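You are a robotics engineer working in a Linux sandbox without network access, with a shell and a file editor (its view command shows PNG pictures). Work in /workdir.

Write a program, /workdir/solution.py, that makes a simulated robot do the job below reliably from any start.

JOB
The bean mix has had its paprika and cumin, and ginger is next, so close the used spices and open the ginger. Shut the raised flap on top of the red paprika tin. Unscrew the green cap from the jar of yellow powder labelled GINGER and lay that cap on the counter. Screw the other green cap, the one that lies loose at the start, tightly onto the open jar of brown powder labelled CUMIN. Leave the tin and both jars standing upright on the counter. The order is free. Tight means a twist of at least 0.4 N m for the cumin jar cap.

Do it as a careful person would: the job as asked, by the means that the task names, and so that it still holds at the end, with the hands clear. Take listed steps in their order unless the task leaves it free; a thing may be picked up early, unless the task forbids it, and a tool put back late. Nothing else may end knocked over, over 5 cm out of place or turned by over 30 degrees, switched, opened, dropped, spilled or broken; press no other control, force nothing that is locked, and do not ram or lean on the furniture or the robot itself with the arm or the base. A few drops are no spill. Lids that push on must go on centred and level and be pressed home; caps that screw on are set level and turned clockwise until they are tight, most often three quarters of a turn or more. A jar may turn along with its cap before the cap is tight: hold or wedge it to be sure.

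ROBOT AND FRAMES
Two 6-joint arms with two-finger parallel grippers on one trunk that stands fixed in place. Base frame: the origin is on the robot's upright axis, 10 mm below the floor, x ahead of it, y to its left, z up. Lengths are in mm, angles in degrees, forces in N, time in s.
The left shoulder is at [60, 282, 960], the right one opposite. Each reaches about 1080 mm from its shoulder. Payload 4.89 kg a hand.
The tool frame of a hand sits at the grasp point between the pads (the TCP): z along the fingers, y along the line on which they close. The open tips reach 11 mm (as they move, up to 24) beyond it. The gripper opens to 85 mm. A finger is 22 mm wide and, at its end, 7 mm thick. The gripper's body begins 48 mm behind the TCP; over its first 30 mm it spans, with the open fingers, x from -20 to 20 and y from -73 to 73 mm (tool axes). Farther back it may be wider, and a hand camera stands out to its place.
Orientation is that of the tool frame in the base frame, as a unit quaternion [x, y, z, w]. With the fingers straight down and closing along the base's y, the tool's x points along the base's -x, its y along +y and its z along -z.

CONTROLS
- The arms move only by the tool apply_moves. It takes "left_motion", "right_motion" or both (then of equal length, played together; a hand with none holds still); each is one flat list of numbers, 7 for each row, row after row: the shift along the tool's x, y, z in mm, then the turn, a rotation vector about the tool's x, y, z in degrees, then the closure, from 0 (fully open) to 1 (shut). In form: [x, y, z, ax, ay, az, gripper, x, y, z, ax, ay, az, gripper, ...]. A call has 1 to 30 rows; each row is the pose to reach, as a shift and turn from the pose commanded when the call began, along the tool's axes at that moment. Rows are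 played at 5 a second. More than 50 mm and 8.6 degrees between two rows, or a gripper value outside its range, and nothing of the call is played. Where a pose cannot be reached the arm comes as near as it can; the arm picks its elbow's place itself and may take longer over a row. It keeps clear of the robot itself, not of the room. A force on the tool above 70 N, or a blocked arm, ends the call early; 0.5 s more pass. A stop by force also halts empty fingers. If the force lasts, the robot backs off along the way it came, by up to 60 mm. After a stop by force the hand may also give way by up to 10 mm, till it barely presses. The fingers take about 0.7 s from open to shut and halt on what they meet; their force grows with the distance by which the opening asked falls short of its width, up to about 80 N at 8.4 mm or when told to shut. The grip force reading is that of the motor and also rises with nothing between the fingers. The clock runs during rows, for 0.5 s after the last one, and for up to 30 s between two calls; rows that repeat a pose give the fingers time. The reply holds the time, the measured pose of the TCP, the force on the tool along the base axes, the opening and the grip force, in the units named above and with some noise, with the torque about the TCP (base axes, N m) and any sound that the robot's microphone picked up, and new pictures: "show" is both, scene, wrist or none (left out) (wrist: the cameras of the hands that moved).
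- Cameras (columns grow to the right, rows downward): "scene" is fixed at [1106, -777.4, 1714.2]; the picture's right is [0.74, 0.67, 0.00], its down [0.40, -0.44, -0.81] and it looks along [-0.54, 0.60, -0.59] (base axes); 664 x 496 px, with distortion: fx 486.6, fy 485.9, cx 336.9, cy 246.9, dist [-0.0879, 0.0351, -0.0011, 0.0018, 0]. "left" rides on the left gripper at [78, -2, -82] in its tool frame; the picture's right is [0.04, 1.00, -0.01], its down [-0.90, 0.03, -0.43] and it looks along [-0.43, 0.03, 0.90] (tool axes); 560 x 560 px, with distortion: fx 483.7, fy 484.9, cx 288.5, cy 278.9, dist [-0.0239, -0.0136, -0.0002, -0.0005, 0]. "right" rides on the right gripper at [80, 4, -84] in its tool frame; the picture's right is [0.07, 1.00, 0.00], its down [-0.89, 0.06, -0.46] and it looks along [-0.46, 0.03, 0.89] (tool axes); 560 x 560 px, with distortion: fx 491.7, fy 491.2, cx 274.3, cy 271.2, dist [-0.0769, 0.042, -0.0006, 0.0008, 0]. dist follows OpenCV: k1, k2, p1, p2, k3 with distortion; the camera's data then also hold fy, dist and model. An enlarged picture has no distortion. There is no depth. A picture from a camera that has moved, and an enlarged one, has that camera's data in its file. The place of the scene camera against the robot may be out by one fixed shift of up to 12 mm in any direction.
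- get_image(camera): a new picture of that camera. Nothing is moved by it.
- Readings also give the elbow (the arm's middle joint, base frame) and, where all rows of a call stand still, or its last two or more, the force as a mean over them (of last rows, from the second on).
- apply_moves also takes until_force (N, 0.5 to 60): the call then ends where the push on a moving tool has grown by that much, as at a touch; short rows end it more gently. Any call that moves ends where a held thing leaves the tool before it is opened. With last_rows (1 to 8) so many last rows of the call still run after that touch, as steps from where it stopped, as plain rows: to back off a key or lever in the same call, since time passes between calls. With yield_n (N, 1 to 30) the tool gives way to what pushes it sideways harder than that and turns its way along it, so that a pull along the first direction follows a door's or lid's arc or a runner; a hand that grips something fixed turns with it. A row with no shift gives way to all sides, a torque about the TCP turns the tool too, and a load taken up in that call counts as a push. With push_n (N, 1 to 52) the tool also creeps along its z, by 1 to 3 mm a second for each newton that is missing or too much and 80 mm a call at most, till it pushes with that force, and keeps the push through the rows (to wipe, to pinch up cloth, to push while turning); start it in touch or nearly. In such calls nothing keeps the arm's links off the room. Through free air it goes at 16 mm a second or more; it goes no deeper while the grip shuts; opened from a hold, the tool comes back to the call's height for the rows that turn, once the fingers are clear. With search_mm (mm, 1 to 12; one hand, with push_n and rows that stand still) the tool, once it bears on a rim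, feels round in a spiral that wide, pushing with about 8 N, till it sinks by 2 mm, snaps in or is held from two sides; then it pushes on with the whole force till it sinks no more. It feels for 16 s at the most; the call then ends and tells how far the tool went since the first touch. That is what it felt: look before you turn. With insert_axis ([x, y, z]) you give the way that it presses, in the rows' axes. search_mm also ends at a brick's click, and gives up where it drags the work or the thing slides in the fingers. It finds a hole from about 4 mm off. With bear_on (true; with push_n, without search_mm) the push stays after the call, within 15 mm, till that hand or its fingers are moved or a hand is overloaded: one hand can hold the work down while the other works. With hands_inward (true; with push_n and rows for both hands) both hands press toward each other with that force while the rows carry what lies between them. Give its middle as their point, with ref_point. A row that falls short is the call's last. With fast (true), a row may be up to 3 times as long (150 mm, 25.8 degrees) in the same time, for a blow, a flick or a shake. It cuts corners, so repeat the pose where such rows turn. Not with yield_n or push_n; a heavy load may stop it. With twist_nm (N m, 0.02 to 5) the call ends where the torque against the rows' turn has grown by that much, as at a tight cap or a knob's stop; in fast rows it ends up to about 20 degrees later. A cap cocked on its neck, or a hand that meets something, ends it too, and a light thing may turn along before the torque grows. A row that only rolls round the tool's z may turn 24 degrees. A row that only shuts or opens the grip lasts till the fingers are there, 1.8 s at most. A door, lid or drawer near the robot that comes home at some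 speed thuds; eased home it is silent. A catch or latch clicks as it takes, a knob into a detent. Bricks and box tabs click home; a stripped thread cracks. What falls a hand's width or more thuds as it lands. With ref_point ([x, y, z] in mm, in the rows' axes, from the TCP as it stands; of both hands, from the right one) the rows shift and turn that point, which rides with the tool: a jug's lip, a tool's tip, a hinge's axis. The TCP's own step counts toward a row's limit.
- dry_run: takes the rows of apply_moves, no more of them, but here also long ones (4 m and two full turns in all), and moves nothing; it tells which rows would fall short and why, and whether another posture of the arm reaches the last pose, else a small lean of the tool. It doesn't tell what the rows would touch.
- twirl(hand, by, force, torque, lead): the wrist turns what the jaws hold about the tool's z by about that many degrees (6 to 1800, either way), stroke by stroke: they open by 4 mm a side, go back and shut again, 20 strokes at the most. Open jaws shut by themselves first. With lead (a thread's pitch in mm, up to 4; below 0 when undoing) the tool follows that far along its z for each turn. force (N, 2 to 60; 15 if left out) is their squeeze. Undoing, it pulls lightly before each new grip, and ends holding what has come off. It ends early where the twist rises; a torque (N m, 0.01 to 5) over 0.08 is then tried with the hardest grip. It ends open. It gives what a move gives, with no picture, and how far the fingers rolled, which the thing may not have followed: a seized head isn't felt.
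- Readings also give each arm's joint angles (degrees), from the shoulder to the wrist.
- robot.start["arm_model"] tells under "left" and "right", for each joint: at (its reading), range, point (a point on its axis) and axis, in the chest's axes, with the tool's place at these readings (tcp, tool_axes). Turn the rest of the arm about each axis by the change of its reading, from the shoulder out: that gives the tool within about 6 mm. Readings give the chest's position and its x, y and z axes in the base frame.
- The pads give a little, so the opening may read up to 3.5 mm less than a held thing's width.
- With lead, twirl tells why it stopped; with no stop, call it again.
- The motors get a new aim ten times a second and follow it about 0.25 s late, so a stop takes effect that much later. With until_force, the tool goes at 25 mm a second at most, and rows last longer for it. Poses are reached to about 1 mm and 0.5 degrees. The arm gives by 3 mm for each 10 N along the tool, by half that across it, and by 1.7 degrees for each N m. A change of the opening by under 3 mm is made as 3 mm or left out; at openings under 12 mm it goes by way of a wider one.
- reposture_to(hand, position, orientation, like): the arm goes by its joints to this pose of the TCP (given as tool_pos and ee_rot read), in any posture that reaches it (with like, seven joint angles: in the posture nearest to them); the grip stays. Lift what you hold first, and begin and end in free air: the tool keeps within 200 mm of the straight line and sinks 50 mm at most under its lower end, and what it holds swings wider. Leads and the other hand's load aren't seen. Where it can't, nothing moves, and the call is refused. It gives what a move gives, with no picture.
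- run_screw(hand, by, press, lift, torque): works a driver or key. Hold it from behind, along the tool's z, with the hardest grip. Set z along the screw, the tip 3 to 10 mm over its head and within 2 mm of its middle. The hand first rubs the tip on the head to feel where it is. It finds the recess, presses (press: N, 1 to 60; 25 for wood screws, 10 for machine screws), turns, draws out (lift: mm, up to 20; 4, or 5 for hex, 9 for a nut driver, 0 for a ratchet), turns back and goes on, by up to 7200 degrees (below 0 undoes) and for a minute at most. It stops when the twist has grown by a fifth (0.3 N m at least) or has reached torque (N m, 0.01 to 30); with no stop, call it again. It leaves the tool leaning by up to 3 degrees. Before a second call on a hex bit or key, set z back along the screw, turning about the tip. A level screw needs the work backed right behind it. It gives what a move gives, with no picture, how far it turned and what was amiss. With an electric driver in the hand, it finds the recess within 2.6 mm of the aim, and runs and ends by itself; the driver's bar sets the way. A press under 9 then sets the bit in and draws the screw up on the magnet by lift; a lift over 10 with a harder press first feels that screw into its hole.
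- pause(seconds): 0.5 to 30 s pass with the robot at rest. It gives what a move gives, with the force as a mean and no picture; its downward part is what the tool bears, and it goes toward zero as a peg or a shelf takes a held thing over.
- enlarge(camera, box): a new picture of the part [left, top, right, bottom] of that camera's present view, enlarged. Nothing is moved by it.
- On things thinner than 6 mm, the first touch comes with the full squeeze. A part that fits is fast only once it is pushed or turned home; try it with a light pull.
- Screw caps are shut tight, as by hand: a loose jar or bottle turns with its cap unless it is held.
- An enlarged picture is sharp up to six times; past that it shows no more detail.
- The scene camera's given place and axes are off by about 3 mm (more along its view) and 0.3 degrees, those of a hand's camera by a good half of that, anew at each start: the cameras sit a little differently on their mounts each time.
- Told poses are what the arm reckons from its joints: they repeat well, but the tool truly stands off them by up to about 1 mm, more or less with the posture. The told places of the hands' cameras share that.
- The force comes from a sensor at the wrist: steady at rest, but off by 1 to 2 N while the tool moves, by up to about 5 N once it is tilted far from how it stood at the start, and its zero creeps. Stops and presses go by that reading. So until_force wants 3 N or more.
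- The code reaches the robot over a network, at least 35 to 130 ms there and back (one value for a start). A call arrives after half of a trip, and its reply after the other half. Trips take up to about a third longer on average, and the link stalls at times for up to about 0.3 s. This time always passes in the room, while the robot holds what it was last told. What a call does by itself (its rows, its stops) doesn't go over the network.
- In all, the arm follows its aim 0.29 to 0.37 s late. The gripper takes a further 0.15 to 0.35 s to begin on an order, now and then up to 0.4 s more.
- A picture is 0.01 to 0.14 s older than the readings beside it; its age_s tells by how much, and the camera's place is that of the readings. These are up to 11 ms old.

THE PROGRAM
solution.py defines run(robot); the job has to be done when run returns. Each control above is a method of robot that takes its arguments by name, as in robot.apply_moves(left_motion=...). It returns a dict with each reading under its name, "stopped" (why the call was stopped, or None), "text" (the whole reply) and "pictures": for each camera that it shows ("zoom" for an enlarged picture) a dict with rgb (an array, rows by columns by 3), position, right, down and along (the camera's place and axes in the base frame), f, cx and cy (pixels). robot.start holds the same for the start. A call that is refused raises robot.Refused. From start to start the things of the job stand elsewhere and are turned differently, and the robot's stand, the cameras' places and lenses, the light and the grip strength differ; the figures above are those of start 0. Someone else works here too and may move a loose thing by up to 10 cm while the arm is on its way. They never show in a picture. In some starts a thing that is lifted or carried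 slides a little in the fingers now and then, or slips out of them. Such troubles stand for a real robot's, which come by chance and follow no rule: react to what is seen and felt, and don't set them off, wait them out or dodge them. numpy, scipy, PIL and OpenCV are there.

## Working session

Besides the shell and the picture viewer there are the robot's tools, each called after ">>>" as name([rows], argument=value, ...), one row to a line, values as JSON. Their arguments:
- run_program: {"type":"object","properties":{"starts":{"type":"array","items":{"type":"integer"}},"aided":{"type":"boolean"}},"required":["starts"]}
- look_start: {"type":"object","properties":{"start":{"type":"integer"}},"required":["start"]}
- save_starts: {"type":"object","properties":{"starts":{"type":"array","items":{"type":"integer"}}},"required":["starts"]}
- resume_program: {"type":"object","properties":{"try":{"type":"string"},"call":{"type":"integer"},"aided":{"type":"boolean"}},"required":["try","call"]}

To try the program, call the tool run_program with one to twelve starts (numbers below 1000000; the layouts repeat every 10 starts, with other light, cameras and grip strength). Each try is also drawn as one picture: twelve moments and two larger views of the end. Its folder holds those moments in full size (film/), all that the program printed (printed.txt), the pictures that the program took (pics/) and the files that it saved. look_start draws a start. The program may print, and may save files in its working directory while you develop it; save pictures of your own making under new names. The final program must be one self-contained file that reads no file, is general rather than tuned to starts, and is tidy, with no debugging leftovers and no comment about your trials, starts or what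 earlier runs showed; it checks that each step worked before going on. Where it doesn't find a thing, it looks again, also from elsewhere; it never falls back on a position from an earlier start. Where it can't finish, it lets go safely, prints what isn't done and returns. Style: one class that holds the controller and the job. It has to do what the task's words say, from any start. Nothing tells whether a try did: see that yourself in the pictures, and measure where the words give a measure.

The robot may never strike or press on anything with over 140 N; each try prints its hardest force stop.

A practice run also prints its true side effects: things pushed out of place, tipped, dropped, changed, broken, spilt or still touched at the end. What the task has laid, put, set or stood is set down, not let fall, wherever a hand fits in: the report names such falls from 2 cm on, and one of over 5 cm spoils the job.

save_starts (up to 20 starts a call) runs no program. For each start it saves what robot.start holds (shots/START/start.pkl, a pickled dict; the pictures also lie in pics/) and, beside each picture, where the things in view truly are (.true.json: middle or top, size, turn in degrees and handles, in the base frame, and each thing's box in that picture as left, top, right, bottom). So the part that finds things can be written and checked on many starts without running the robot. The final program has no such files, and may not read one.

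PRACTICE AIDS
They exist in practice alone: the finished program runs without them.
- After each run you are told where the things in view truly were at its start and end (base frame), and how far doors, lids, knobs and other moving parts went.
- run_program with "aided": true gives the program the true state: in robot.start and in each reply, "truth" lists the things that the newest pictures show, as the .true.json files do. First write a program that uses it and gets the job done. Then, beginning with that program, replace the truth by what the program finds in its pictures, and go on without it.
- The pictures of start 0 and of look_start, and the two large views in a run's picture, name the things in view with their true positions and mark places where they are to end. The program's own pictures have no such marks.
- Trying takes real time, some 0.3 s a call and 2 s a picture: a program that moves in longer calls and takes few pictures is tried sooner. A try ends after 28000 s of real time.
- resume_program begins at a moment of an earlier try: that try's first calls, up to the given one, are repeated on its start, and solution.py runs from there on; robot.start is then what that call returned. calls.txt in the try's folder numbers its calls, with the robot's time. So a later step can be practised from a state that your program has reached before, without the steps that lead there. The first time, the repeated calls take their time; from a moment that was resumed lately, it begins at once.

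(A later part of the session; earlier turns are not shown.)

```bash
cd /workdir && cat build.sh && wc -l src/*.py && cat src/a_head.py src/b_ctl.py
```

```text
#!/bin/bash
cd /workdir
cat src/a_head.py src/b_ctl.py src/c_see.py src/d_plan.py src/e_job.py > solution.py
[ -n "$1" ] && cat dev/log.py >> solution.py
[ -n "$2" ] && cat $2 >> solution.py
python -c "import ast;ast.parse(open('solution.py').read())" && wc -l solution.py
  404 src/a_head.py
  126 src/b_ctl.py
  234 src/c_see.py
  183 src/d_plan.py
  274 src/e_job.py
 1221 total
"""Shut the paprika tin, close the cumin jar and open the ginger jar.

The hand cameras map the counter from many sides. One hand then holds a jar from the side while
the other turns its cap from above; a thing that stands out of reach for that is moved first.
Lengths are in mm, angles in degrees, places in the base frame.
"""
import collections
import itertools

import cv2
import numpy as np
from scipy import ndimage
from scipy.spatial.transform import Rotation

HANDS = ("left", "right")
OTHER = {"left": "right", "right": "left"}
MIRROR = {"left": np.array([1.0, 1.0, 1.0]), "right": np.array([1.0, -1.0, 1.0])}
UP = np.array([0.0, 0.0, 1.0])
LEVEL = np.array([1.0, 1.0, 0.0])

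# The left arm; the right one is its mirror image.
ARM_FOOT = np.array([60.0, 420.0, 960.0])
UPPER_ARM, FOREARM, WRIST_OFFSET, WRIST_DROP, TOOL_LENGTH = 425.0, 392.0, 134.2, 100.0, 242.1
JOINT_RANGE = np.array([[-120, 120], [-85, 105], [15, 158], [-60, 267], [-165, 165], [-168, 168]])
MOUNT_PLAY = np.array([1.7, 1.7, 2.5, 0.17, 0.17, 0.17])

# Joint angles of an arm at rest, with its wrist upright (1) and turned over (-1).
REST = {1: np.array([-19.0, -16, 89, 82, 85, -28]), -1: np.array([-22.0, -16, 105, 15, -35, -10])}

# Poses from which the left hand looks the counter over: x, y, z, azimuth, pitch, roll.
SURVEY = (
    ((520, 110, 1380, -5, 73, 180), (520, 380, 1380, -12, 73, 180)),
    ((690, 540, 1265, -10, 88, 180), (690, 400, 1265, -10, 88, 180),
     (680, 240, 1265, 0, 88, 180), (660, 80, 1265, 0, 87, 180)),
    ((800, 90, 1265, -45, 59, 0), (830, 230, 1265, -40, 60, 0),
     (850, 370, 1265, -35, 62, 0), (850, 520, 1265, -30, 62, 0)),
)
SURVEY_OFFSETS = ((0, 0, 0), (-15, 25, 10), (-20, -25, 5))

# The mapped part of the counter: cell centres ahead, to the left and above its top.
CELL, LAYER = 4.0, 8.0
MAP_X = np.arange(560.0, 1240.0, CELL)
MAP_Y = np.arange(-680.0, 680.0, CELL)
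MAP_H = np.arange(LAYER / 2, 420.0, LAYER)
MAP_XY = np.stack(np.meshgrid(MAP_X, MAP_Y, indexing="ij"), axis=-1)
TALLEST = 320.0

# Hue, chroma and lightness of materials against the counter: from where on, surely, surely, up to where.
COLOURS = {
    "green": ((92, 104, 135, 150), (0.08, 0.17, 8, 9), (-9, -8, -0.55, -0.25)),
    "yellow": ((56, 64, 84, 92), (0.14, 0.26, 8, 9), (-1.2, -0.8, 8, 9)),
    "brown": ((38, 46, 64, 72), (0.14, 0.26, 8, 9), (-9, -8, -0.4, -0.1)),
    "red": ((5, 15, 38, 46), (0.2, 0.35, 8, 9), (-9, -8, 8, 9)),
    "cream": ((25, 42, 78, 92), (0.04, 0.075, 0.22, 0.3), (-0.75, -0.45, 8, 9)),
}

# What the tops of the things look like, in nominal sizes; the true ones are measured.
RING = np.array([[np.cos(a), np.sin(a), 0.0] for a in np.radians(np.arange(0, 360, 15))])
TIN_SIDE = [[34.5, 0, 0], [34.5, 8, 0], [31, 13.5, 0], [20, 18.5, 0], [12, 18.5, 0],
            [0, 18.5, 0], [-12, 18.5, 0], [-20, 18.5, 0], [-31, 13.5, 0], [-34.5, 8, 0]]
TIN_HOLES = [[x, y, 0] for x in (10, 22.3) for y in (-7.2, 0, 7.2)] + [[16.2, -3.6, 0], [16.2, 3.6, 0]]
LIDS = {
    "cap": {"colour": "green", "rim": 22.4 * RING, "depth": 15.5, "holes": np.zeros((0, 3))},
    "sifter": {"colour": "cream", "rim": 20 * RING, "depth": 1.5, "holes": np.vstack([[0, 0, 0], 10.7 * RING[::4]])},
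    "tin": {"colour": "cream", "rim": np.vstack([TIN_SIDE, np.negative(TIN_SIDE)]), "depth": 7.0,
            "holes": np.array(TIN_HOLES)},
}
JAR_RADIUS, JAR_HEIGHT, CAP_HEIGHT, TIN_HEIGHT, FLAP_LENGTH = 23.0, 101.0, 15.5, 85.0, 29.0
CAP_SEATED, CAP_TIGHT = 6.3, 3.2  # a cap's top over the jar's: resting on the thread, and screwed home
THREAD_PITCH = 4.0
TIGHT = 0.65  # N m, with a margin over the 0.4 asked for

# Ways to hold a jar: the fingers' pitch, their height on it and how the wrist is turned.
SIDE_GRIP, STEEP_GRIP = (10.0, 50.0, -1), (50.0, 66.0, 1)
GRIP_AZIMUTHS = np.arange(-84.0, 85.0, 7.0)
JAR_STANDOFF, JAR_OPENING = 85.0, 70.0
CAP_STANDOFF, CAP_OPENING = 45.0, 62.0
FLAP_STANDOFF = 55.0
FLAP_LEANING = 70.0  # from this angle on, a push from above folds the flap and leaves the tin in place
JAR_HOVER = 38.0  # the TCP over an open jar's top, where a held cap clears it
CARRY_HEIGHT = 8.0
LEAST_ROOM = 3.0
SPIN_ROOM = 165.0  # how far the arm that holds a jar keeps from its axis, for the other hand to turn there
SLANTS = (75, 60, 45)  # pitches at which a cap is fetched from too far for an upright hand
MOST_TRIES = 5


# ---------------------------------------------------------------------------------- geometry

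def unit(v):
    return v / np.maximum(np.linalg.norm(v, axis=-1, keepdims=True), 1e-9)


def dot(a, b):
    return (a * b).sum(-1)


def heading(azimuth):
    a = np.radians(azimuth)
    return np.stack([np.cos(a), np.sin(a), np.zeros_like(a)], axis=-1)


def azimuth_of(v):
    return np.degrees(np.arctan2(v[..., 1], v[..., 0]))


def span(v):
    """Length of a vector as seen from above."""
    return np.hypot(v[..., 0], v[..., 1])


def tool_axes(azimuth, pitch, roll=0.0):
    """Tool frames with the fingers toward azimuth, pitched down; at roll 0 the camera is on top."""
    azimuth, pitch, roll = np.broadcast_arrays(azimuth, pitch, roll)
    p, r = np.radians(pitch)[..., None], np.radians(roll)[..., None]
    z = heading(azimuth) * np.cos(p) - UP * np.sin(p)
    top = heading(azimuth) * np.sin(p) + UP * np.cos(p)
    x = top * np.cos(r) + np.cross(z, top) * np.sin(r)
    return np.stack([x, np.cross(z, x), z], axis=-1)


def ramp(value, zero, one):
    return np.clip((value - zero) / (one - zero), 0.0, 1.0)


def combinations(*values):
    return np.array(list(itertools.product(*values)), float)


# ---------------------------------------------------------------------------------- the arms

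def tip_length(opening):
    """How far the fingertips reach beyond the TCP."""
    return np.interp(opening, [0, 20, 46, 62, 85], [23.8, 24.0, 21.6, 18.4, 11.0])


def lowest_tip(axes, opening):
    """How far the lowest corner of a fingertip lies under the TCP, with the fingers closing level."""
    return 11 * np.abs(axes[..., 2, 0]) - tip_length(opening) * axes[..., 2, 2]


def joints_for(hand, place, axes, wrist=1):
    """Joint angles for tool poses, with the wrist upright (1) or turned over (-1); NaN out of reach."""
    x, z = axes[..., 0] * MIRROR[hand], axes[..., 2] * MIRROR[hand]
    centre = place * MIRROR[hand] - TOOL_LENGTH * z - ARM_FOOT
    swing = np.radians(azimuth_of(centre)) + np.arcsin(WRIST_OFFSET / np.maximum(span(centre), WRIST_OFFSET))
    ahead = heading(np.degrees(swing))
    across = np.cross(UP, ahead)
    drop = wrist * unit(np.cross(z, across))
    out, high = dot(centre - WRIST_DROP * drop, ahead), (centre - WRIST_DROP * drop)[..., 2]
    elbow = np.arccos(np.clip((out ** 2 + high ** 2 - UPPER_ARM ** 2 - FOREARM ** 2) / (2 * UPPER_ARM * FOREARM), -1, 1))
    shoulder = np.arctan2(out, high) - np.arctan2(FOREARM * np.sin(elbow), UPPER_ARM + FOREARM * np.cos(elbow))
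    bend = (shoulder + elbow + np.arctan2(drop[..., 2], dot(drop, ahead)) + 1.33) % (2 * np.pi) - 1.33
    joints = np.degrees(np.stack([-swing, shoulder, elbow, bend, wrist * np.arccos(np.clip(-dot(z, across), -1, 1)),
                                  np.arctan2(dot(np.cross(drop, x), z), -dot(drop, x))], axis=-1))
    usable = ((joints > JOINT_RANGE[:, 0]) & (joints < JOINT_RANGE[:, 1])).all(-1) & (np.abs(joints[..., 4]) > 15)
    return np.where(usable[..., None], joints, np.nan)


def survey_joints(pose):
    """Joint angles for one of the survey's poses; the right arm takes its mirror image with the same."""
    return joints_for("left", pose[:3], tool_axes(*pose[3:]))


def arm_at(hand, joints):
    """The tool's place and axes at these joint angles, and points along the forearm and wrist."""
    swing, shoulder, elbow, bend, turn, roll = np.moveaxis(np.radians(joints)[..., None], -2, 0)
    ahead = heading(-np.degrees(swing[..., 0]))
    across = np.cross(UP, ahead)
    upper, fore, drop = (ahead * np.sin(a) + UP * np.cos(a)
                         for a in (shoulder, shoulder + elbow, shoulder + elbow - bend + np.pi / 2))
    z = np.cross(across, drop) * np.sin(turn) - across * np.cos(turn)
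    x = np.cross(z, drop) * np.sin(roll) - drop * np.cos(roll)
    knuckle = ARM_FOOT + UPPER_ARM * upper + FOREARM * fore
    centre = knuckle - WRIST_OFFSET * across + WRIST_DROP * drop
    links = ([knuckle - d * fore for d in (50, 110, 170, 230)] + [knuckle - d * across for d in (-12, 40, 90)]
             + [centre - d * drop for d in (55, 115)] + [centre + d * z for d in (-15, 40)])
    x, z = x * MIRROR[hand], z * MIRROR[hand]
    return (centre * MIRROR[hand] + TOOL_LENGTH * z, np.stack([x, np.cross(z, x), z], axis=-1),
            np.stack(links, axis=-2) * MIRROR[hand])


def arm_balls(hand, joints, opening, with_cap=False):
    """Centres and radii of balls that cover the fingers, hand, camera, wrist and forearm."""
    half, tip = opening / 2, tip_length(opening)
    finger = [[x, half + 6, tip - d, 7.5] for x in (-5, 5) for d in (6, 18, 30)]
    finger += [[0, half + 12, tip - 44, 15], [0, 36 + half / 2, -42, 16], [0, 50, -66, 17], [0, 28, -82, 22]]
    body = [[0, 0, -68, 22], [-40, 0, -100, 20], [80, 0, -96, 20], [52, 0, -108, 18], [0, 0, -125, 39], [0, 0, -160, 41]]
    if with_cap:
        body += [[x, 0, 16, 10] for x in (-15, 0, 15)]
    balls = np.vstack([finger, np.multiply(finger, [1, -1, 1, 1]), body])
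    place, axes, links = arm_at(hand, joints)
    centres = place[..., None, :] + balls[:, :3] @ np.swapaxes(axes, -1, -2)
    return np.concatenate([centres, links], axis=-2), np.append(balls[:, 3], np.full(links.shape[-2], 45.0))


def spaced(hand, route, step, count=None):
    """Joint angles along a route, so close that the tool goes at most a step and a row's turn between them."""
    dense = np.vstack([np.linspace(a, b, 25) for a, b in zip(route, route[1:])])
    places, axes, _ = arm_at(hand, dense)
    turns = np.degrees(np.linalg.norm(np.diff(axes, axis=0), axis=(1, 2)) / np.sqrt(2))
    rows = np.max([np.linalg.norm(np.diff(places, axis=0), axis=1) / step, turns / 7,
                   np.abs(np.diff(dense, axis=0)).max(1) / 9], axis=0)
    progress = np.append(0, np.cumsum(rows))
    marks = np.linspace(0, progress[-1], (count or int(progress[-1]) + 1) + 1)
    return np.column_stack([np.interp(marks, progress, angles) for angles in dense.T])


def jar_grip_pose(feet, azimuth, grip):
    """The tool's place and axes when it holds a jar that stands at the feet."""
    axes = tool_axes(azimuth, grip[0])
    return feet + grip[1] * UP - 7 * axes[..., 2], axes


def on_flap(tin, angles, length=FLAP_LENGTH):
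    """Where the middle of the tin's flap is, so far from its hinge, when it stands at these angles."""
    sift, a = heading(tin["yaw"]), np.radians(angles)[..., None]
    return tin["top"] + (4 + length * np.cos(a)) * sift + (2 + length * np.sin(a)) * UP


def swung(tin, angles):
    """The rotations about the flap's hinge that take it from upright to these angles."""
    turns = np.multiply.outer(90 - np.ravel(angles), heading(tin["yaw"] + 90))
    return Rotation.from_rotvec(turns, degrees=True).as_matrix().reshape(np.shape(angles) + (3, 3))


def toll(room):
    """What it costs to get this near to things, in mm of way."""
    return np.where(room > LEAST_ROOM, 400 * np.exp((LEAST_ROOM - np.maximum(room, 0)) / 7), np.inf)


def cheapest_path(first, passing, last):
    """Cost and cells of the cheapest way through a grid, given what it costs to begin, pass and end in each cell."""
    moves = combinations(*[(-1, 0, 1)] * 3).astype(int)
    lengths = 10 * np.linalg.norm(moves, axis=1)
    cost, before = first, None
    while not np.array_equal(cost, before):
        near = ndimage.grey_erosion(cost, structure=-lengths.reshape(3, 3, 3), mode="constant", cval=np.inf)
        cost, before = np.minimum(cost, near + passing), cost
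    path = [np.unravel_index((cost + last).argmin(), cost.shape)]
    total, padded = (cost + last).min(), np.pad(cost, 1, constant_values=np.inf)
    while np.isfinite(total) and cost[path[0]] < first[path[0]]:
        cells = path[0] + moves[lengths > 0]
        path.insert(0, tuple(cells[(padded[tuple(cells.T + 1)] + lengths[lengths > 0]).argmin()]))
    return total, np.array(path)


# ---------------------------------------------------------------------------------- pictures

def as_float(image):
    return image.astype(np.float32, copy=False)


def blur(image, sigma):
    return cv2.GaussianBlur(as_float(image), (0, 0), sigma)


def disc(radius):
    return cv2.getStructuringElement(cv2.MORPH_ELLIPSE, (2 * int(radius) + 1,) * 2)


def grown(mask, radius):
    return cv2.dilate(mask.astype(np.uint8), disc(radius)) > 0


def shrunk(mask, radius):
    return ~grown(~mask, radius)


def distance_to(mask):
    return cv2.distanceTransform((~mask).astype(np.uint8), cv2.DIST_L2, cv2.DIST_MASK_PRECISE)


def bridged(mask, reach):
    """The mask with gaps narrower than twice the reach closed and its hollows filled."""
    wide = ndimage.binary_fill_holes(distance_to(np.pad(mask, reach + 1)) <= reach)
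    return mask | (distance_to(~wide) > reach)[reach + 1:-reach - 1, reach + 1:-reach - 1]


def gaps_over(heights):
    """For all space over the map, how far it is from columns of these heights."""
    gaps = np.full(heights.shape + MAP_H.shape, np.inf, np.float32)
    for k, h in enumerate(MAP_H[MAP_H <= heights.max()]):
        beside = CELL * distance_to(heights >= h)[..., None]
        gaps[..., k:] = np.minimum(gaps[..., k:], np.hypot(beside, as_float(MAP_H[k:] - h)))
    return gaps


def by_steepness(views):
    """The views that look straight down, and the slanted ones."""
    return [v for v in views if v["axes"][2, 2] < -0.97], [v for v in views if v["axes"][2, 2] >= -0.97]


def project(view, points):
    q = (points - view["eye"]) @ (view["K"] @ view["axes"]).T
    return np.clip(q[..., :2] / np.maximum(q[..., 2:], 1e-3), -9999, 9999)


def hull(view, pixels):
    """The mask of the convex hull of these pixels of a view."""
    return cv2.fillConvexPoly(np.zeros(view["seen"].shape, np.uint8), cv2.convexHull(pixels.astype(np.int32)), 1) > 0


def sample(image, pixels):
    """Values of a picture at pixel places of any shape; zero outside it."""
    flat = np.clip(pixels.reshape(-1, 2), -9, 9999).astype(np.float32)
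    grid = np.pad(flat, ((0, 512 - len(flat) % 512), (0, 0))).reshape(-1, 512, 2)
    values = cv2.remap(as_float(image), grid, None, cv2.INTER_LINEAR).reshape((-1,) + image.shape[2:])
    return values[:len(flat)].reshape(pixels.shape[:-1] + image.shape[2:])


def from_above(view, image, z):
    """A picture drawn onto the map, as if all it shows lay at height z."""
    cells = np.array([[0, CELL, MAP_X[0]], [CELL, 0, MAP_Y[0]], [0, 0, z]])
    cells[:, 2] -= view["eye"]
    return cv2.warpPerspective(as_float(image), view["K"] @ view["axes"] @ cells, (len(MAP_Y), len(MAP_X)),
                               flags=cv2.INTER_LINEAR | cv2.WARP_INVERSE_MAP)


def ring_mean(chart, radius):
    """For each cell of the map, the mean over a circle round it."""
    return np.mean([ndimage.shift(chart, radius * way[:2] / CELL, order=1) for way in RING[::2]], axis=0)


def ground_points(view, z):
    """Where each pixel's ray meets the level z."""
    rows, cols = np.indices(view["seen"].shape, np.float32)
    rays = np.dstack([cols, rows, np.ones_like(rows)]) @ np.linalg.inv(view["K"] @ view["axes"]).T.astype(np.float32)
    return view["eye"].astype(np.float32) + rays * (float(z - view["eye"][2]) / np.minimum(rays[..., 2:], -1e-3))


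def colour_share(view, colour):
    """How much each pixel looks like a material, from its tone against the counter's."""
    light, redness, warmth = np.moveaxis(as_float(view["tone"]), -1, 0)
    share = as_float(view["seen"])
    for value, corners in zip((np.degrees(np.arctan2(warmth, redness)), np.hypot(redness, warmth), light),
                              COLOURS[colour]):
        share = share * ramp(value, corners[0], corners[1]) * ramp(value, corners[3], corners[2])
    return share


def close_up(view, point, colour):
    """The part of a view round a lid at that point, with the lid's colour and its small dark spots marked."""
    scale = view["K"][0, 0] / np.linalg.norm(point - view["eye"])
    (left, top), (right, bottom) = (project(view, point) + [[-90 * scale], [90 * scale]]).clip(0).astype(int)
    part = {**view, **{key: as_float(view[key][top:bottom, left:right]) for key in ("seen", "tone")},
            "K": view["K"] - [[0, 0, left], [0, 0, top], [0, 0, 0]]}
    dents = cv2.morphologyEx(part["tone"][..., 0], cv2.MORPH_BLACKHAT, disc(3 * scale + 1))
    dents = blur(dents / (dents + 0.3), 0.7 * scale)
    return {**part, "colour": colour_share(part, colour), "spots": (dents - blur(dents, 3 * scale)) * part["seen"]}


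def showing(views, point):
    """The views in which a good part of a lid at that point is in sight."""
    return [v for v in views if sample(v["seen"], project(v, point + JAR_RADIUS * RING)).mean() > 0.35]


def lid_evidence(lid, view, poses):
    """For a lid at poses (x, y, z, yaw, scale): how well its colour, rim and holes show, and how much is in sight."""
    along = heading(poses[:, 3])
    frames = np.stack([along, np.cross(UP, along), np.broadcast_to(UP, along.shape)], 1) * poses[:, 4, None, None]
    centres = poses[:, None, :3]
    outward = unit(np.cross(np.roll(lid["rim"], -1, 0) - np.roll(lid["rim"], 1, 0), UP)) @ frames
    rim = centres + lid["rim"] @ frames
    rim[..., 2] -= lid["depth"] * poses[:, 4:] * (dot(view["eye"] - rim, outward) > 0)
    on_rim = project(view, rim)
    step = project(view, rim + outward) - on_rim
    seen = sample(view["seen"], on_rim)
    inside = (sample(view["colour"], on_rim - 3 * step) + sample(view["colour"], on_rim - 7 * step)) / 2
    outside = sample(view["colour"], on_rim + 5 * step)
    jump = (sample(view["tone"], on_rim + 0.9 * step) - sample(view["tone"], on_rim - 0.9 * step)) * [0.5, 1.5, 1.5]
    jump = np.sqrt(dot(jump, jump))
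    holes = sample(view["spots"], project(view, centres + lid["holes"] @ frames)).sum(-1) / max(len(lid["holes"]), 1)
    return np.stack([(seen * inside * (1 - 0.5 * outside)).mean(-1), (seen * inside * jump / (jump + 0.2)).mean(-1),
                     holes, seen.mean(-1)], axis=-1)


def fit_lid(kind, views, pose, spread):
    """The pose near the given one at which a lid best explains the views, and its evidence there."""
    views = [close_up(view, pose[:3], LIDS[kind]["colour"]) for view in showing(views, pose[:3])]
    chance = np.random.default_rng(0)
    spread, best = np.array(spread, float), pose[None]
    for narrowing in 0.55 ** np.arange(9):
        poses = best[chance.integers(len(best), size=1500)] + chance.normal(size=(1500, 5)) * spread * narrowing
        poses[::2, 3] += 180 * (spread[3] >= 90)
        poses = np.vstack([best, poses])
        totals = sum((lid_evidence(LIDS[kind], view, poses) for view in views), np.zeros((len(poses), 4)))
        evidence = totals[:, :3] / np.maximum(totals[:, 3:], 0.7 * len(views) + 1e-3)
        strain = (((poses - pose) / np.maximum(spread, 1e-6))[:, [0, 1, 2, 4]] ** 2).sum(-1)
        ranks = np.argsort(0.004 * strain - evidence @ [0.5, 1.0, 1.0])
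        best = poses[ranks[:25]]
    return best[0], evidence[ranks[0]]


def flap_angle(tin, views):
    """The angle at which the flap's end stands out most clearly in the views."""
    angles = np.arange(20.0, 131, 2)
    across = np.outer((-11, -5, 5, 11), heading(tin["yaw"] + 90))
    points = np.hstack([on_flap(tin, angles, length)[:, None] + across for length in (22, 25, 28)])
    shown = sum(sample(colour_share(view, "cream"), project(view, points)).mean(-1) for view in views)
    narrow, wide = (ndimage.gaussian_filter1d(shown, sigma, mode="nearest") for sigma in (1.5, 6))
    return angles[(narrow - wide)[angles < 110].argmax()]


class SpiceJob:
    """The controller and the job. A step that goes wrong raises RuntimeError and is begun anew."""

    def __init__(self, robot):
        self.robot = robot
        self.now = robot.start
        self.heard = ""
        self.closure = {hand: 0.0 for hand in HANDS}
        self.lifted = {}  # hand: the name of the thing that it bears
        self.way_out = {}  # hand: how far it has to back off to be clear of its work
        self.mount = {hand: np.zeros(6) for hand in HANDS}
        self.cast = {}
        self.counter, self.edge = 900.0, (780.0, 0.0)  # only where the search for them begins
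        self.things = {}
        self.gaps = None
        self.flap_pressed = self.cumin_tight = False

    # ------------------------------------------------------------------------------ moving

    def call(self, control, **arguments):
        """Use one of the robot's controls; gives the reason why it stopped early, if it did."""
        self.now = getattr(self.robot, control)(**arguments)
        self.heard += " ".join(line for line in self.now["text"].splitlines() if line.startswith("heard"))
        return self.now["stopped"]

    def pose(self, hand):
        return np.array(self.now[hand + "_tool_pos"], float), Rotation.from_quat(self.now[hand + "_ee_rot"]).as_matrix()

    def joints(self, hand):
        return np.delete(np.array(self.now[hand + "_joint angles"], float), 2)

    def width(self, hand):
        return self.now[hand + "_grip_width"]

    def grips(self, hand):
        """Whether the fingers are shut on something as wide as a jar or its cap."""
        return self.closure[hand] == 1 and abs(self.width(hand) - 2 * JAR_RADIUS) < 6

    def play(self, rows, **options):
        """Play rows of shifts and turns, for each hand along its own axes."""
        motions = {hand + "_motion": np.column_stack([part, np.full(len(part), self.closure[hand])]).ravel().tolist()
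                   for hand, part in rows.items()}
        return self.call("apply_moves", **motions, **options)

    def follow(self, paths, **options):
        """Lead hands through places and axes, one of each a row; gives the reason for an early stop."""
        for first in range(0, max(len(places) for places, _ in paths.values()), 24):
            rows = {}
            for hand, (places, axes) in paths.items():
                origin, frame = self.pose(hand)
                turns = Rotation.from_matrix(frame.T @ axes[first:first + 24]).as_rotvec(degrees=True)
                rows[hand] = np.hstack([(places[first:first + 24] - origin) @ frame, turns])
            stopped = self.play(rows, **options)
            if stopped:
                return stopped
        return None

    def swing(self, routes, step=40.0):
        """Move arms through free air by way of the given joint angles."""
        routes = {hand: [self.joints(hand), *route] for hand, route in routes.items()}
        count = max(len(spaced(hand, route, step)) for hand, route in routes.items())
        stopped = self.follow({hand: arm_at(hand, spaced(hand, route, step, count)[1:])[:2]
                               for hand, route in routes.items()})
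        missed = max(np.linalg.norm(self.pose(hand)[0] - arm_at(hand, route[-1])[0]) for hand, route in routes.items())
        if stopped or missed > 8:
            raise RuntimeError(stopped or "an arm fell short")

    def glide(self, hand, place, axes=None, step=8.0, **options):
        """Move a hand along a straight line; the axes, if given, differ little from its present ones."""
        origin, frame = self.pose(hand)
        count = int(np.linalg.norm(place - origin) / step) + 1
        path = np.linspace(origin, place, count + 1)[1:], np.tile(frame if axes is None else axes, (count, 1, 1))
        return self.follow({hand: path}, **options)

    def reach_in(self, hand, place, axes):
        """Move the open fingers round a thing, ready to stop at a touch."""
        self.way_out[hand] = np.linalg.norm(place - self.pose(hand)[0])
        if self.glide(hand, place, axes, step=5.0, until_force=10):
            raise RuntimeError("the fingers met something")

    def touch_down(self, hand, depth, force=4.0):
        """Sink slowly, by that depth at most, until the tool bears on something; tells whether it does."""
        down = np.append(-UP @ self.pose(hand)[1], np.zeros(3))
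        rows = np.outer(np.linspace(0, depth, min(int(depth / 1.2), 30) + 1)[1:], down)
        return bool(self.play({hand: rows}, until_force=force))

    def jaws(self, hand, opening):
        self.closure[hand] = 1 - opening / 85
        self.play({hand: np.zeros((2, 6))})

    def grasp(self, hand):
        """Shut the fingers on a jar or a cap, gently until they touch it."""
        if self.width(hand) > 2 * JAR_RADIUS + 14:
            self.jaws(hand, 2 * JAR_RADIUS + 5)
        self.jaws(hand, 0)
        if not self.grips(hand):
            raise RuntimeError("the fingers did not get hold")

    def spin(self, hand):
        """How far the hand is rolled clockwise from the middle of its range."""
        return -MIRROR[hand][1] * self.joints(hand)[5]

    def roll(self, hand, by, step=20.0, lead=0.0, **options):
        """Roll a hand clockwise, following a thread of that lead; gives the reason for an early stop."""
        count, goal = int(abs(by) / step) + 1, self.spin(hand) + by
        for first in range(0, count, 30):
            angles = np.arange(1, min(30, count - first) + 1) * by / count
            stopped = self.play({hand: np.outer(angles, [0, 0, lead / 360, 0, 0, 1])}, **options)
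            if stopped:
                return stopped
        if abs(self.spin(hand) - goal) > 6:
            raise RuntimeError("the hand has no room to turn")
        return None

    def travel(self, hand, goal):
        """Bring an arm to these joint angles, round all that is in the way."""
        wrist = int(np.sign(goal[4]))
        if self.joints(hand)[4] * wrist < 0:
            self.travel(hand, REST[-wrist])
            place, axes, _ = arm_at(hand, REST[wrist])
            self.call("reposture_to", hand=hand, position=place.tolist(), like=np.insert(REST[wrist], 2, 0).tolist(),
                      orientation=Rotation.from_matrix(axes).as_quat().tolist())
            if self.joints(hand)[4] * wrist < 0:
                raise RuntimeError("the wrist did not turn over")
        self.swing({hand: self.route(hand, goal)}, step=18.0 if hand in self.lifted else 30.0)
```

```bash
cd /workdir && cat src/c_see.py
```

```text
    # ------------------------------------------------------------------------------ seeing

    def look(self, hand):
        """A new picture of a hand camera, undistorted, with the hand's own fingers masked."""
        picture = self.robot.get_image(camera=hand)["pictures"][hand]
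        K = np.array([[picture["f"], 0, picture["cx"]], [0, picture.get("fy", picture["f"]), picture["cy"]], [0, 0, 1]])
        shape = picture["rgb"].shape[:2]
        maps = cv2.initUndistortRectifyMap(K, np.array(picture.get("dist", np.zeros(5)), float), None, K,
                                           shape[::-1], cv2.CV_32FC1)
        view = {"hand": hand, "K": K, "seen": np.pad(np.ones(np.subtract(shape, 6), bool), 3),
                "told": (np.array(picture["position"], float),
                         np.array([picture["right"], picture["down"], picture["along"]], float))}
        self.aim(view)
        place, axes = self.pose(hand)
        half = self.width(hand) / 2
        for side in (-1, 1):
            finger = combinations((-13, 12.5), (side * (half - 2), side * (half + 18)), (-40, tip_length(2 * half)))
            view["seen"] &= ~hull(view, project(view, place + finger @ axes.T))
        self.balance(view, cv2.remap(as_float(picture["rgb"]), *maps, cv2.INTER_LINEAR, borderMode=cv2.BORDER_REPLICATE))
        return view

    def aim(self, view):
        """Give a view its camera pose, corrected for how the camera sits on its mount."""
        (eye, axes), error = view["told"], self.mount[view["hand"]]
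        view["eye"] = eye + error[:3] @ axes
        view["axes"] = Rotation.from_rotvec(error[3:], degrees=True).as_matrix() @ axes

    def balance(self, view, rgb):
        """Give a view its tones (lightness, redness, warmth) against the bare counter."""
        rgb = blur(rgb, 1.0) + 1.0
        inland = self.inland(ground_points(view, self.counter))
        tiles = rgb[(inland > 10) & (inland < 330) & view["seen"]]
        if len(tiles) < 5000:
            tiles = rgb[view["seen"]]
        tiles = tiles[::7]
        tints = tiles / tiles.mean(1, keepdims=True)
        cast = self.cast.setdefault(view["hand"], np.median(tints, 0))
        level = tiles.mean(1)
        unlike = np.linalg.norm(tints - cast, axis=1) + (level < 0.35 * np.percentile(level, 90))
        plain = unlike <= max(0.06, np.percentile(unlike, 10))
        white = np.median(tints[plain], 0) * np.median(level[plain])
        red, green, blue = np.moveaxis(np.log(rgb / white + 0.05).astype(np.float32), -1, 0)
        tone = [(red + green + blue) / 3, blur(red - green, 1.0), blur(green - blue, 1.0)]
        view["tone"] = np.dstack(tone).astype(np.float16)

    def inland(self, points):
        """How far points lie behind the counter's front edge."""
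        ahead, slope = self.edge
        return (points[..., 0] - ahead - slope * points[..., 1]) / np.hypot(1, slope)

    def mark_outlines(self, view):
        """Mark the pixels that surely show a thing, and the faint lines that may be a thing or grout."""
        light, redness, warmth = np.moveaxis(view["tone"], -1, 0)
        inland = self.inland(ground_points(view, self.counter))
        view["tells"] = shrunk(view["seen"], 4) & (inland > 8)
        tinted = np.hypot(blur(redness, 1.5), blur(warmth, 1.5)) > 0.08 + 0.06 * np.clip(-light, 0, 1)
        relief = np.abs(blur(light, 0.8) - blur(light, 2.6))
        bare = (inland < 400) & shrunk(view["tells"] & ~tinted, 12)
        grain, grout = np.percentile(relief[bare], (40, 95)) if bare.sum() > 5000 else (0.005, 0.03)
        view["faint"] = view["tells"] & (relief > max(6 * grain, 0.014))
        view["sure"] = view["tells"] & (tinted | (relief > np.clip(2.3 * grout, 0.03, 0.1)) | (light < -1.1))

    def mark_clutter(self, views):
        """Fill the outlines of things; faint lines that steep and slanted views agree on are grout."""
        grout = np.ones(MAP_XY.shape[:2], bool)
        for group in by_steepness(views):
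            lined, bare = (sum(from_above(v, grown(v[key], 2) & ~v["sure"], self.counter) for v in group)
                           for key in ("faint", "tells"))
            grout &= grown(lined > 0.35 * bare + 0.1, 1)
        for view in views:
            cells = (ground_points(view, self.counter)[..., 1::-1] - [MAP_Y[0], MAP_X[0]]) / CELL
            marks = view["sure"] | view.pop("faint") & (sample(grout, cells) < 0.3)
            parts = ndimage.label(grown(marks, 5))[0] * marks
            hulls = np.zeros_like(marks)
            for part in np.flatnonzero(np.bincount(parts[view["sure"]]) > 25):
                hulls |= hull(view, np.argwhere(parts.T == part))
            view["clutter"] = hulls & bridged(marks & hulls, 34)

    def find_edge(self, views):
        """The counter's front edge: the line where its colour ends, seen from above."""
        views = by_steepness(views)[0]
        seen = sum(from_above(v, v["seen"], self.counter) for v in views)
        tint = sum(from_above(v, np.hypot(v["tone"][..., 1], v["tone"][..., 2]).clip(0, 0.15) * v["seen"],
                              self.counter) for v in views) / np.maximum(seen, 1e-3)
        step = (np.roll(tint, 2, 0) - np.roll(tint, -2, 0)) * shrunk(seen > 0.9, 3)
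        step[:3] = 0
        step, aheads, slopes = blur(step, 1.0), np.arange(615.0, 860.0), np.arange(-0.35, 0.35, 0.004)
        rows = ((aheads[:, None] + slope * MAP_Y - MAP_X[0]) / CELL for slope in slopes)
        scores = np.array([sample(step, np.dstack(np.broadcast_arrays(range(len(MAP_Y)), r))).sum(-1) for r in rows])
        self.edge = (aheads[scores.max(0).argmax()], slopes[scores.max(1).argmax()])

    def calibrate(self, views):
        """Find the counter's height and the cameras' mounts that make the grout lines of all views agree."""
        def lines(view, bare, sigma):
            ridge = blur(view["tone"][..., 0], 2.2 * sigma) - blur(view["tone"][..., 0], sigma)
            return np.tanh(ridge / (1e-3 + 3 * np.abs(ridge[bare]).mean())) * blur(bare, 2.0)

        def read(images, xy, z):
            points = np.column_stack([xy, np.full(len(xy), z)])
            return np.array([sample(image, project(v, points)) for v, image in zip(views, images)])

        def adopt(values):
            self.counter = values[12]
            self.mount = {hand: values[6 * k:6 * k + 6] * MOUNT_PLAY for k, hand in enumerate(HANDS)}
            for view in views:
                self.aim(view)

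        def mismatch(values, ridges, xy, weights):
            adopt(values)
            seen = read(ridges, xy, self.counter)
            return ((seen - (seen * weights).sum(0) / weights.sum(0)))[weights]

        cells = MAP_XY[(self.inland(MAP_XY) > 12) & (MAP_XY[..., 0] < 1120)][::3]
        bare = [shrunk(view["tells"] & ~view["sure"], 8) for view in views]
        values, ridges = np.zeros(13), [None] * len(views)
        for sigma in (3.5, 1.8):
            for k, view in enumerate(views):
                ridges[k] = lines(view, bare[k], sigma)
            if not values.any():
                levels = self.counter + np.arange(-45.0, 46.0, 3.0)
                agreement = [(r.sum(0) ** 2 - (r ** 2).sum(0)).sum() for r in (read(ridges, cells, z) for z in levels)]
                values[12] = levels[np.argmax(agreement)]
            weights = read(bare, cells, values[12]) > 0.99
            useful = (weights.sum(0) >= 3) & (np.abs(read(ridges, cells, values[12]).sum(0)) > 0.15 * weights.sum(0))
            data = (ridges, cells[useful], weights[:, useful])
            prior = np.diag([1.5] * 12 + [0.0])
            for _ in range(6):
                error = mismatch(values, *data)
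                slopes = np.column_stack([mismatch(values + d, *data) - mismatch(values - d, *data)
                                          for d in 0.25 * np.eye(13)]) / 0.5
                trusted = slopes / (1 + (error / 0.4) ** 2)[:, None]
                values = values - np.linalg.solve(trusted.T @ slopes + prior, trusted.T @ error + prior @ values)
            adopt(values)

    def carve(self, views):
        """Heights of all that stands on the counter: the space through which few views saw bare background."""
        heights = np.zeros(MAP_XY.shape[:2], np.float32)
        standing = on_counter = self.inland(MAP_XY) > 12
        for h in MAP_H[MAP_H < TALLEST]:
            steep, steep_votes, slanted, slanted_votes = (sum(from_above(v, v[key], self.counter + h) for v in group)
                                                          for group in by_steepness(views) for key in ("tells", "clutter"))
            filled = ((steep_votes + slanted_votes >= 0.66 * (steep + slanted) - 0.01)
                      & (steep_votes >= 0.49 * steep) & (slanted_votes >= 0.49 * slanted))
            standing = standing & filled
            glass = on_counter & filled & (h < 120) & (steep > 0.9) & (slanted > 1.9) & (steep_votes > 0.6 * steep)
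            heights[standing | glass] = h + LAYER / 2
        return heights

    def likeness(self, views):
        """For each thing and each lid that it may show, how well it explains the views in each cell of the map."""
        def pattern(colour, heights, weights, group=views):
            """How much of a colour shows at these heights on circles round each cell, weighted by their radii."""
            shown = seen = 0
            for view in group:
                image = colour_share(view, colour)
                shown += np.mean([from_above(view, image, self.counter + h) for h in heights], axis=0)
                seen += np.mean([from_above(view, view["seen"], self.counter + h) for h in heights], axis=0)
            return sum(weight * ring_mean(shown, r) / (ring_mean(seen, r) + 0.15) for r, weight in weights.items())

        slanted = by_steepness(views)[1]
        yellow, brown, red = (pattern(c, range(8, 72, 4), {0: 1}, slanted) for c in ("yellow", "brown", "red"))
        jars = {"ginger": ramp(yellow - brown, 0.0, 0.15),
                "cumin": ramp(brown - red - yellow - pattern("brown", [55], {55: 1}, slanted), 0.0, 0.15)}
        green_disc = {8: 0.25, 19: 0.75, 36: -1}
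        tops = {"cap": pattern("green", [JAR_HEIGHT + CAP_TIGHT], green_disc),
                "sifter": pattern("cream", [JAR_HEIGHT], {17: 1, 30: -0.5})}
        scores = {(name, kind): jars[name] * tops[kind] for name in jars for kind in tops}
        scores["cap", "cap"] = pattern("green", [CAP_HEIGHT], green_disc)
        body = pattern("red", (10, 30, 50), {22: 1, 70: -1}, slanted)
        scores["tin", "tin"] = pattern("cream", [TIN_HEIGHT], {7: 0.25, 15: 0.75}) * ramp(body, 0.02, 0.2)
        return scores

    def find_things(self, views):
        """Place the jars, the tin and the loose cap, as far as the views show them."""
        near = (self.inland(MAP_XY) > 5) & (MAP_XY[..., 0] < 1150)
        feet = np.column_stack([MAP_XY[near], np.full(near.sum(), self.counter)])
        likeness = {key: scores[near] for key, scores in self.likeness(views).items()}
        before, self.things = self.things, {}
        for (name, kind), scores in sorted(likeness.items(), key=lambda item: -item[1].max()):
            for other in self.things.values():
                scores = scores * (span(feet - other["top"]) > 40)
            if name in self.things or scores.max() < 0.35:
                continue
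            height = {"cap": CAP_HEIGHT, "tin": TIN_HEIGHT}.get(name, JAR_HEIGHT + CAP_TIGHT * (kind == "cap"))
            doubt = 10 if name == "tin" else 3
            pose, (colour, rim, holes) = fit_lid(kind, views, np.append(feet[scores.argmax()] + height * UP, [0, 1]),
                                                 [doubt, doubt, 3, 90, 0.025])
            if colour > 0.45 and rim > 0.12:
                self.things[name] = {"lid": kind, "top": pose[:3], "yaw": pose[3], "scale": pose[4], "open": holes > 0.08}
        tin = self.things.get("tin")
        if tin:
            tin["angle"] = flap_angle(tin, views) if tin["open"] else 20.0
            if not tin["open"]:  # with its holes covered, both ends look alike
                tin["yaw"] += 180 * round((before.get("tin", tin)["yaw"] - tin["yaw"]) / 180)

    def map_clutter(self, views):
        """Note for all space over the counter how far it is from things that are no part of the job."""
        self.mark_clutter(views)
        known = np.zeros(MAP_XY.shape[:2], bool)
        for name in self.things:
            top, radius = self.bulk(name)
            known |= span(MAP_XY - top[:2]) < radius + 10
            outline = top + (radius + 4) * RING
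            for view in views:
                view["tells"] &= ~hull(view, project(view, np.vstack([outline, outline * LEVEL + self.counter * UP])))
                view["clutter"] &= view["tells"]
        heights = ndimage.grey_opening(self.carve(views) * ~known, size=3)
        heights[-1] = TALLEST
        self.gaps = gaps_over(heights)

    def survey(self, offset):
        """Look the counter over with both hands, from the listed poses shifted by an offset, and map it."""
        views = []
        for row in SURVEY:
            for poses in zip(row, row[::-1]):
                self.swing({hand: [survey_joints(np.add(pose, [*offset, 0, 0, 0]))] for hand, pose in zip(HANDS, poses)})
                views += [self.look(hand) for hand in HANDS]
        self.swing({hand: [REST[1]] for hand in HANDS})
        self.find_edge(views)
        for view in views:
            self.mark_outlines(view)
        self.calibrate(views)
        self.find_edge(views)
        self.find_things(views)
        self.map_clutter(views)

    def confirm(self, name, views):
        """Check in new views that a thing is where it was, with the lid it had; gives its top as they show it."""
        thing = self.things[name]
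        expected = np.append(thing["top"], [thing["yaw"], thing["scale"]])
        pose, (colour, rim, _) = fit_lid(thing["lid"], views, expected, [2.5, 2.5, 1.5, 3 if name == "tin" else 90, 0.005])
        if colour < 0.3 or rim < 0.2 or np.linalg.norm(pose[:3] - thing["top"]) > 8:
            raise RuntimeError(f"the {name} is not as expected")
        return pose[:3]
```

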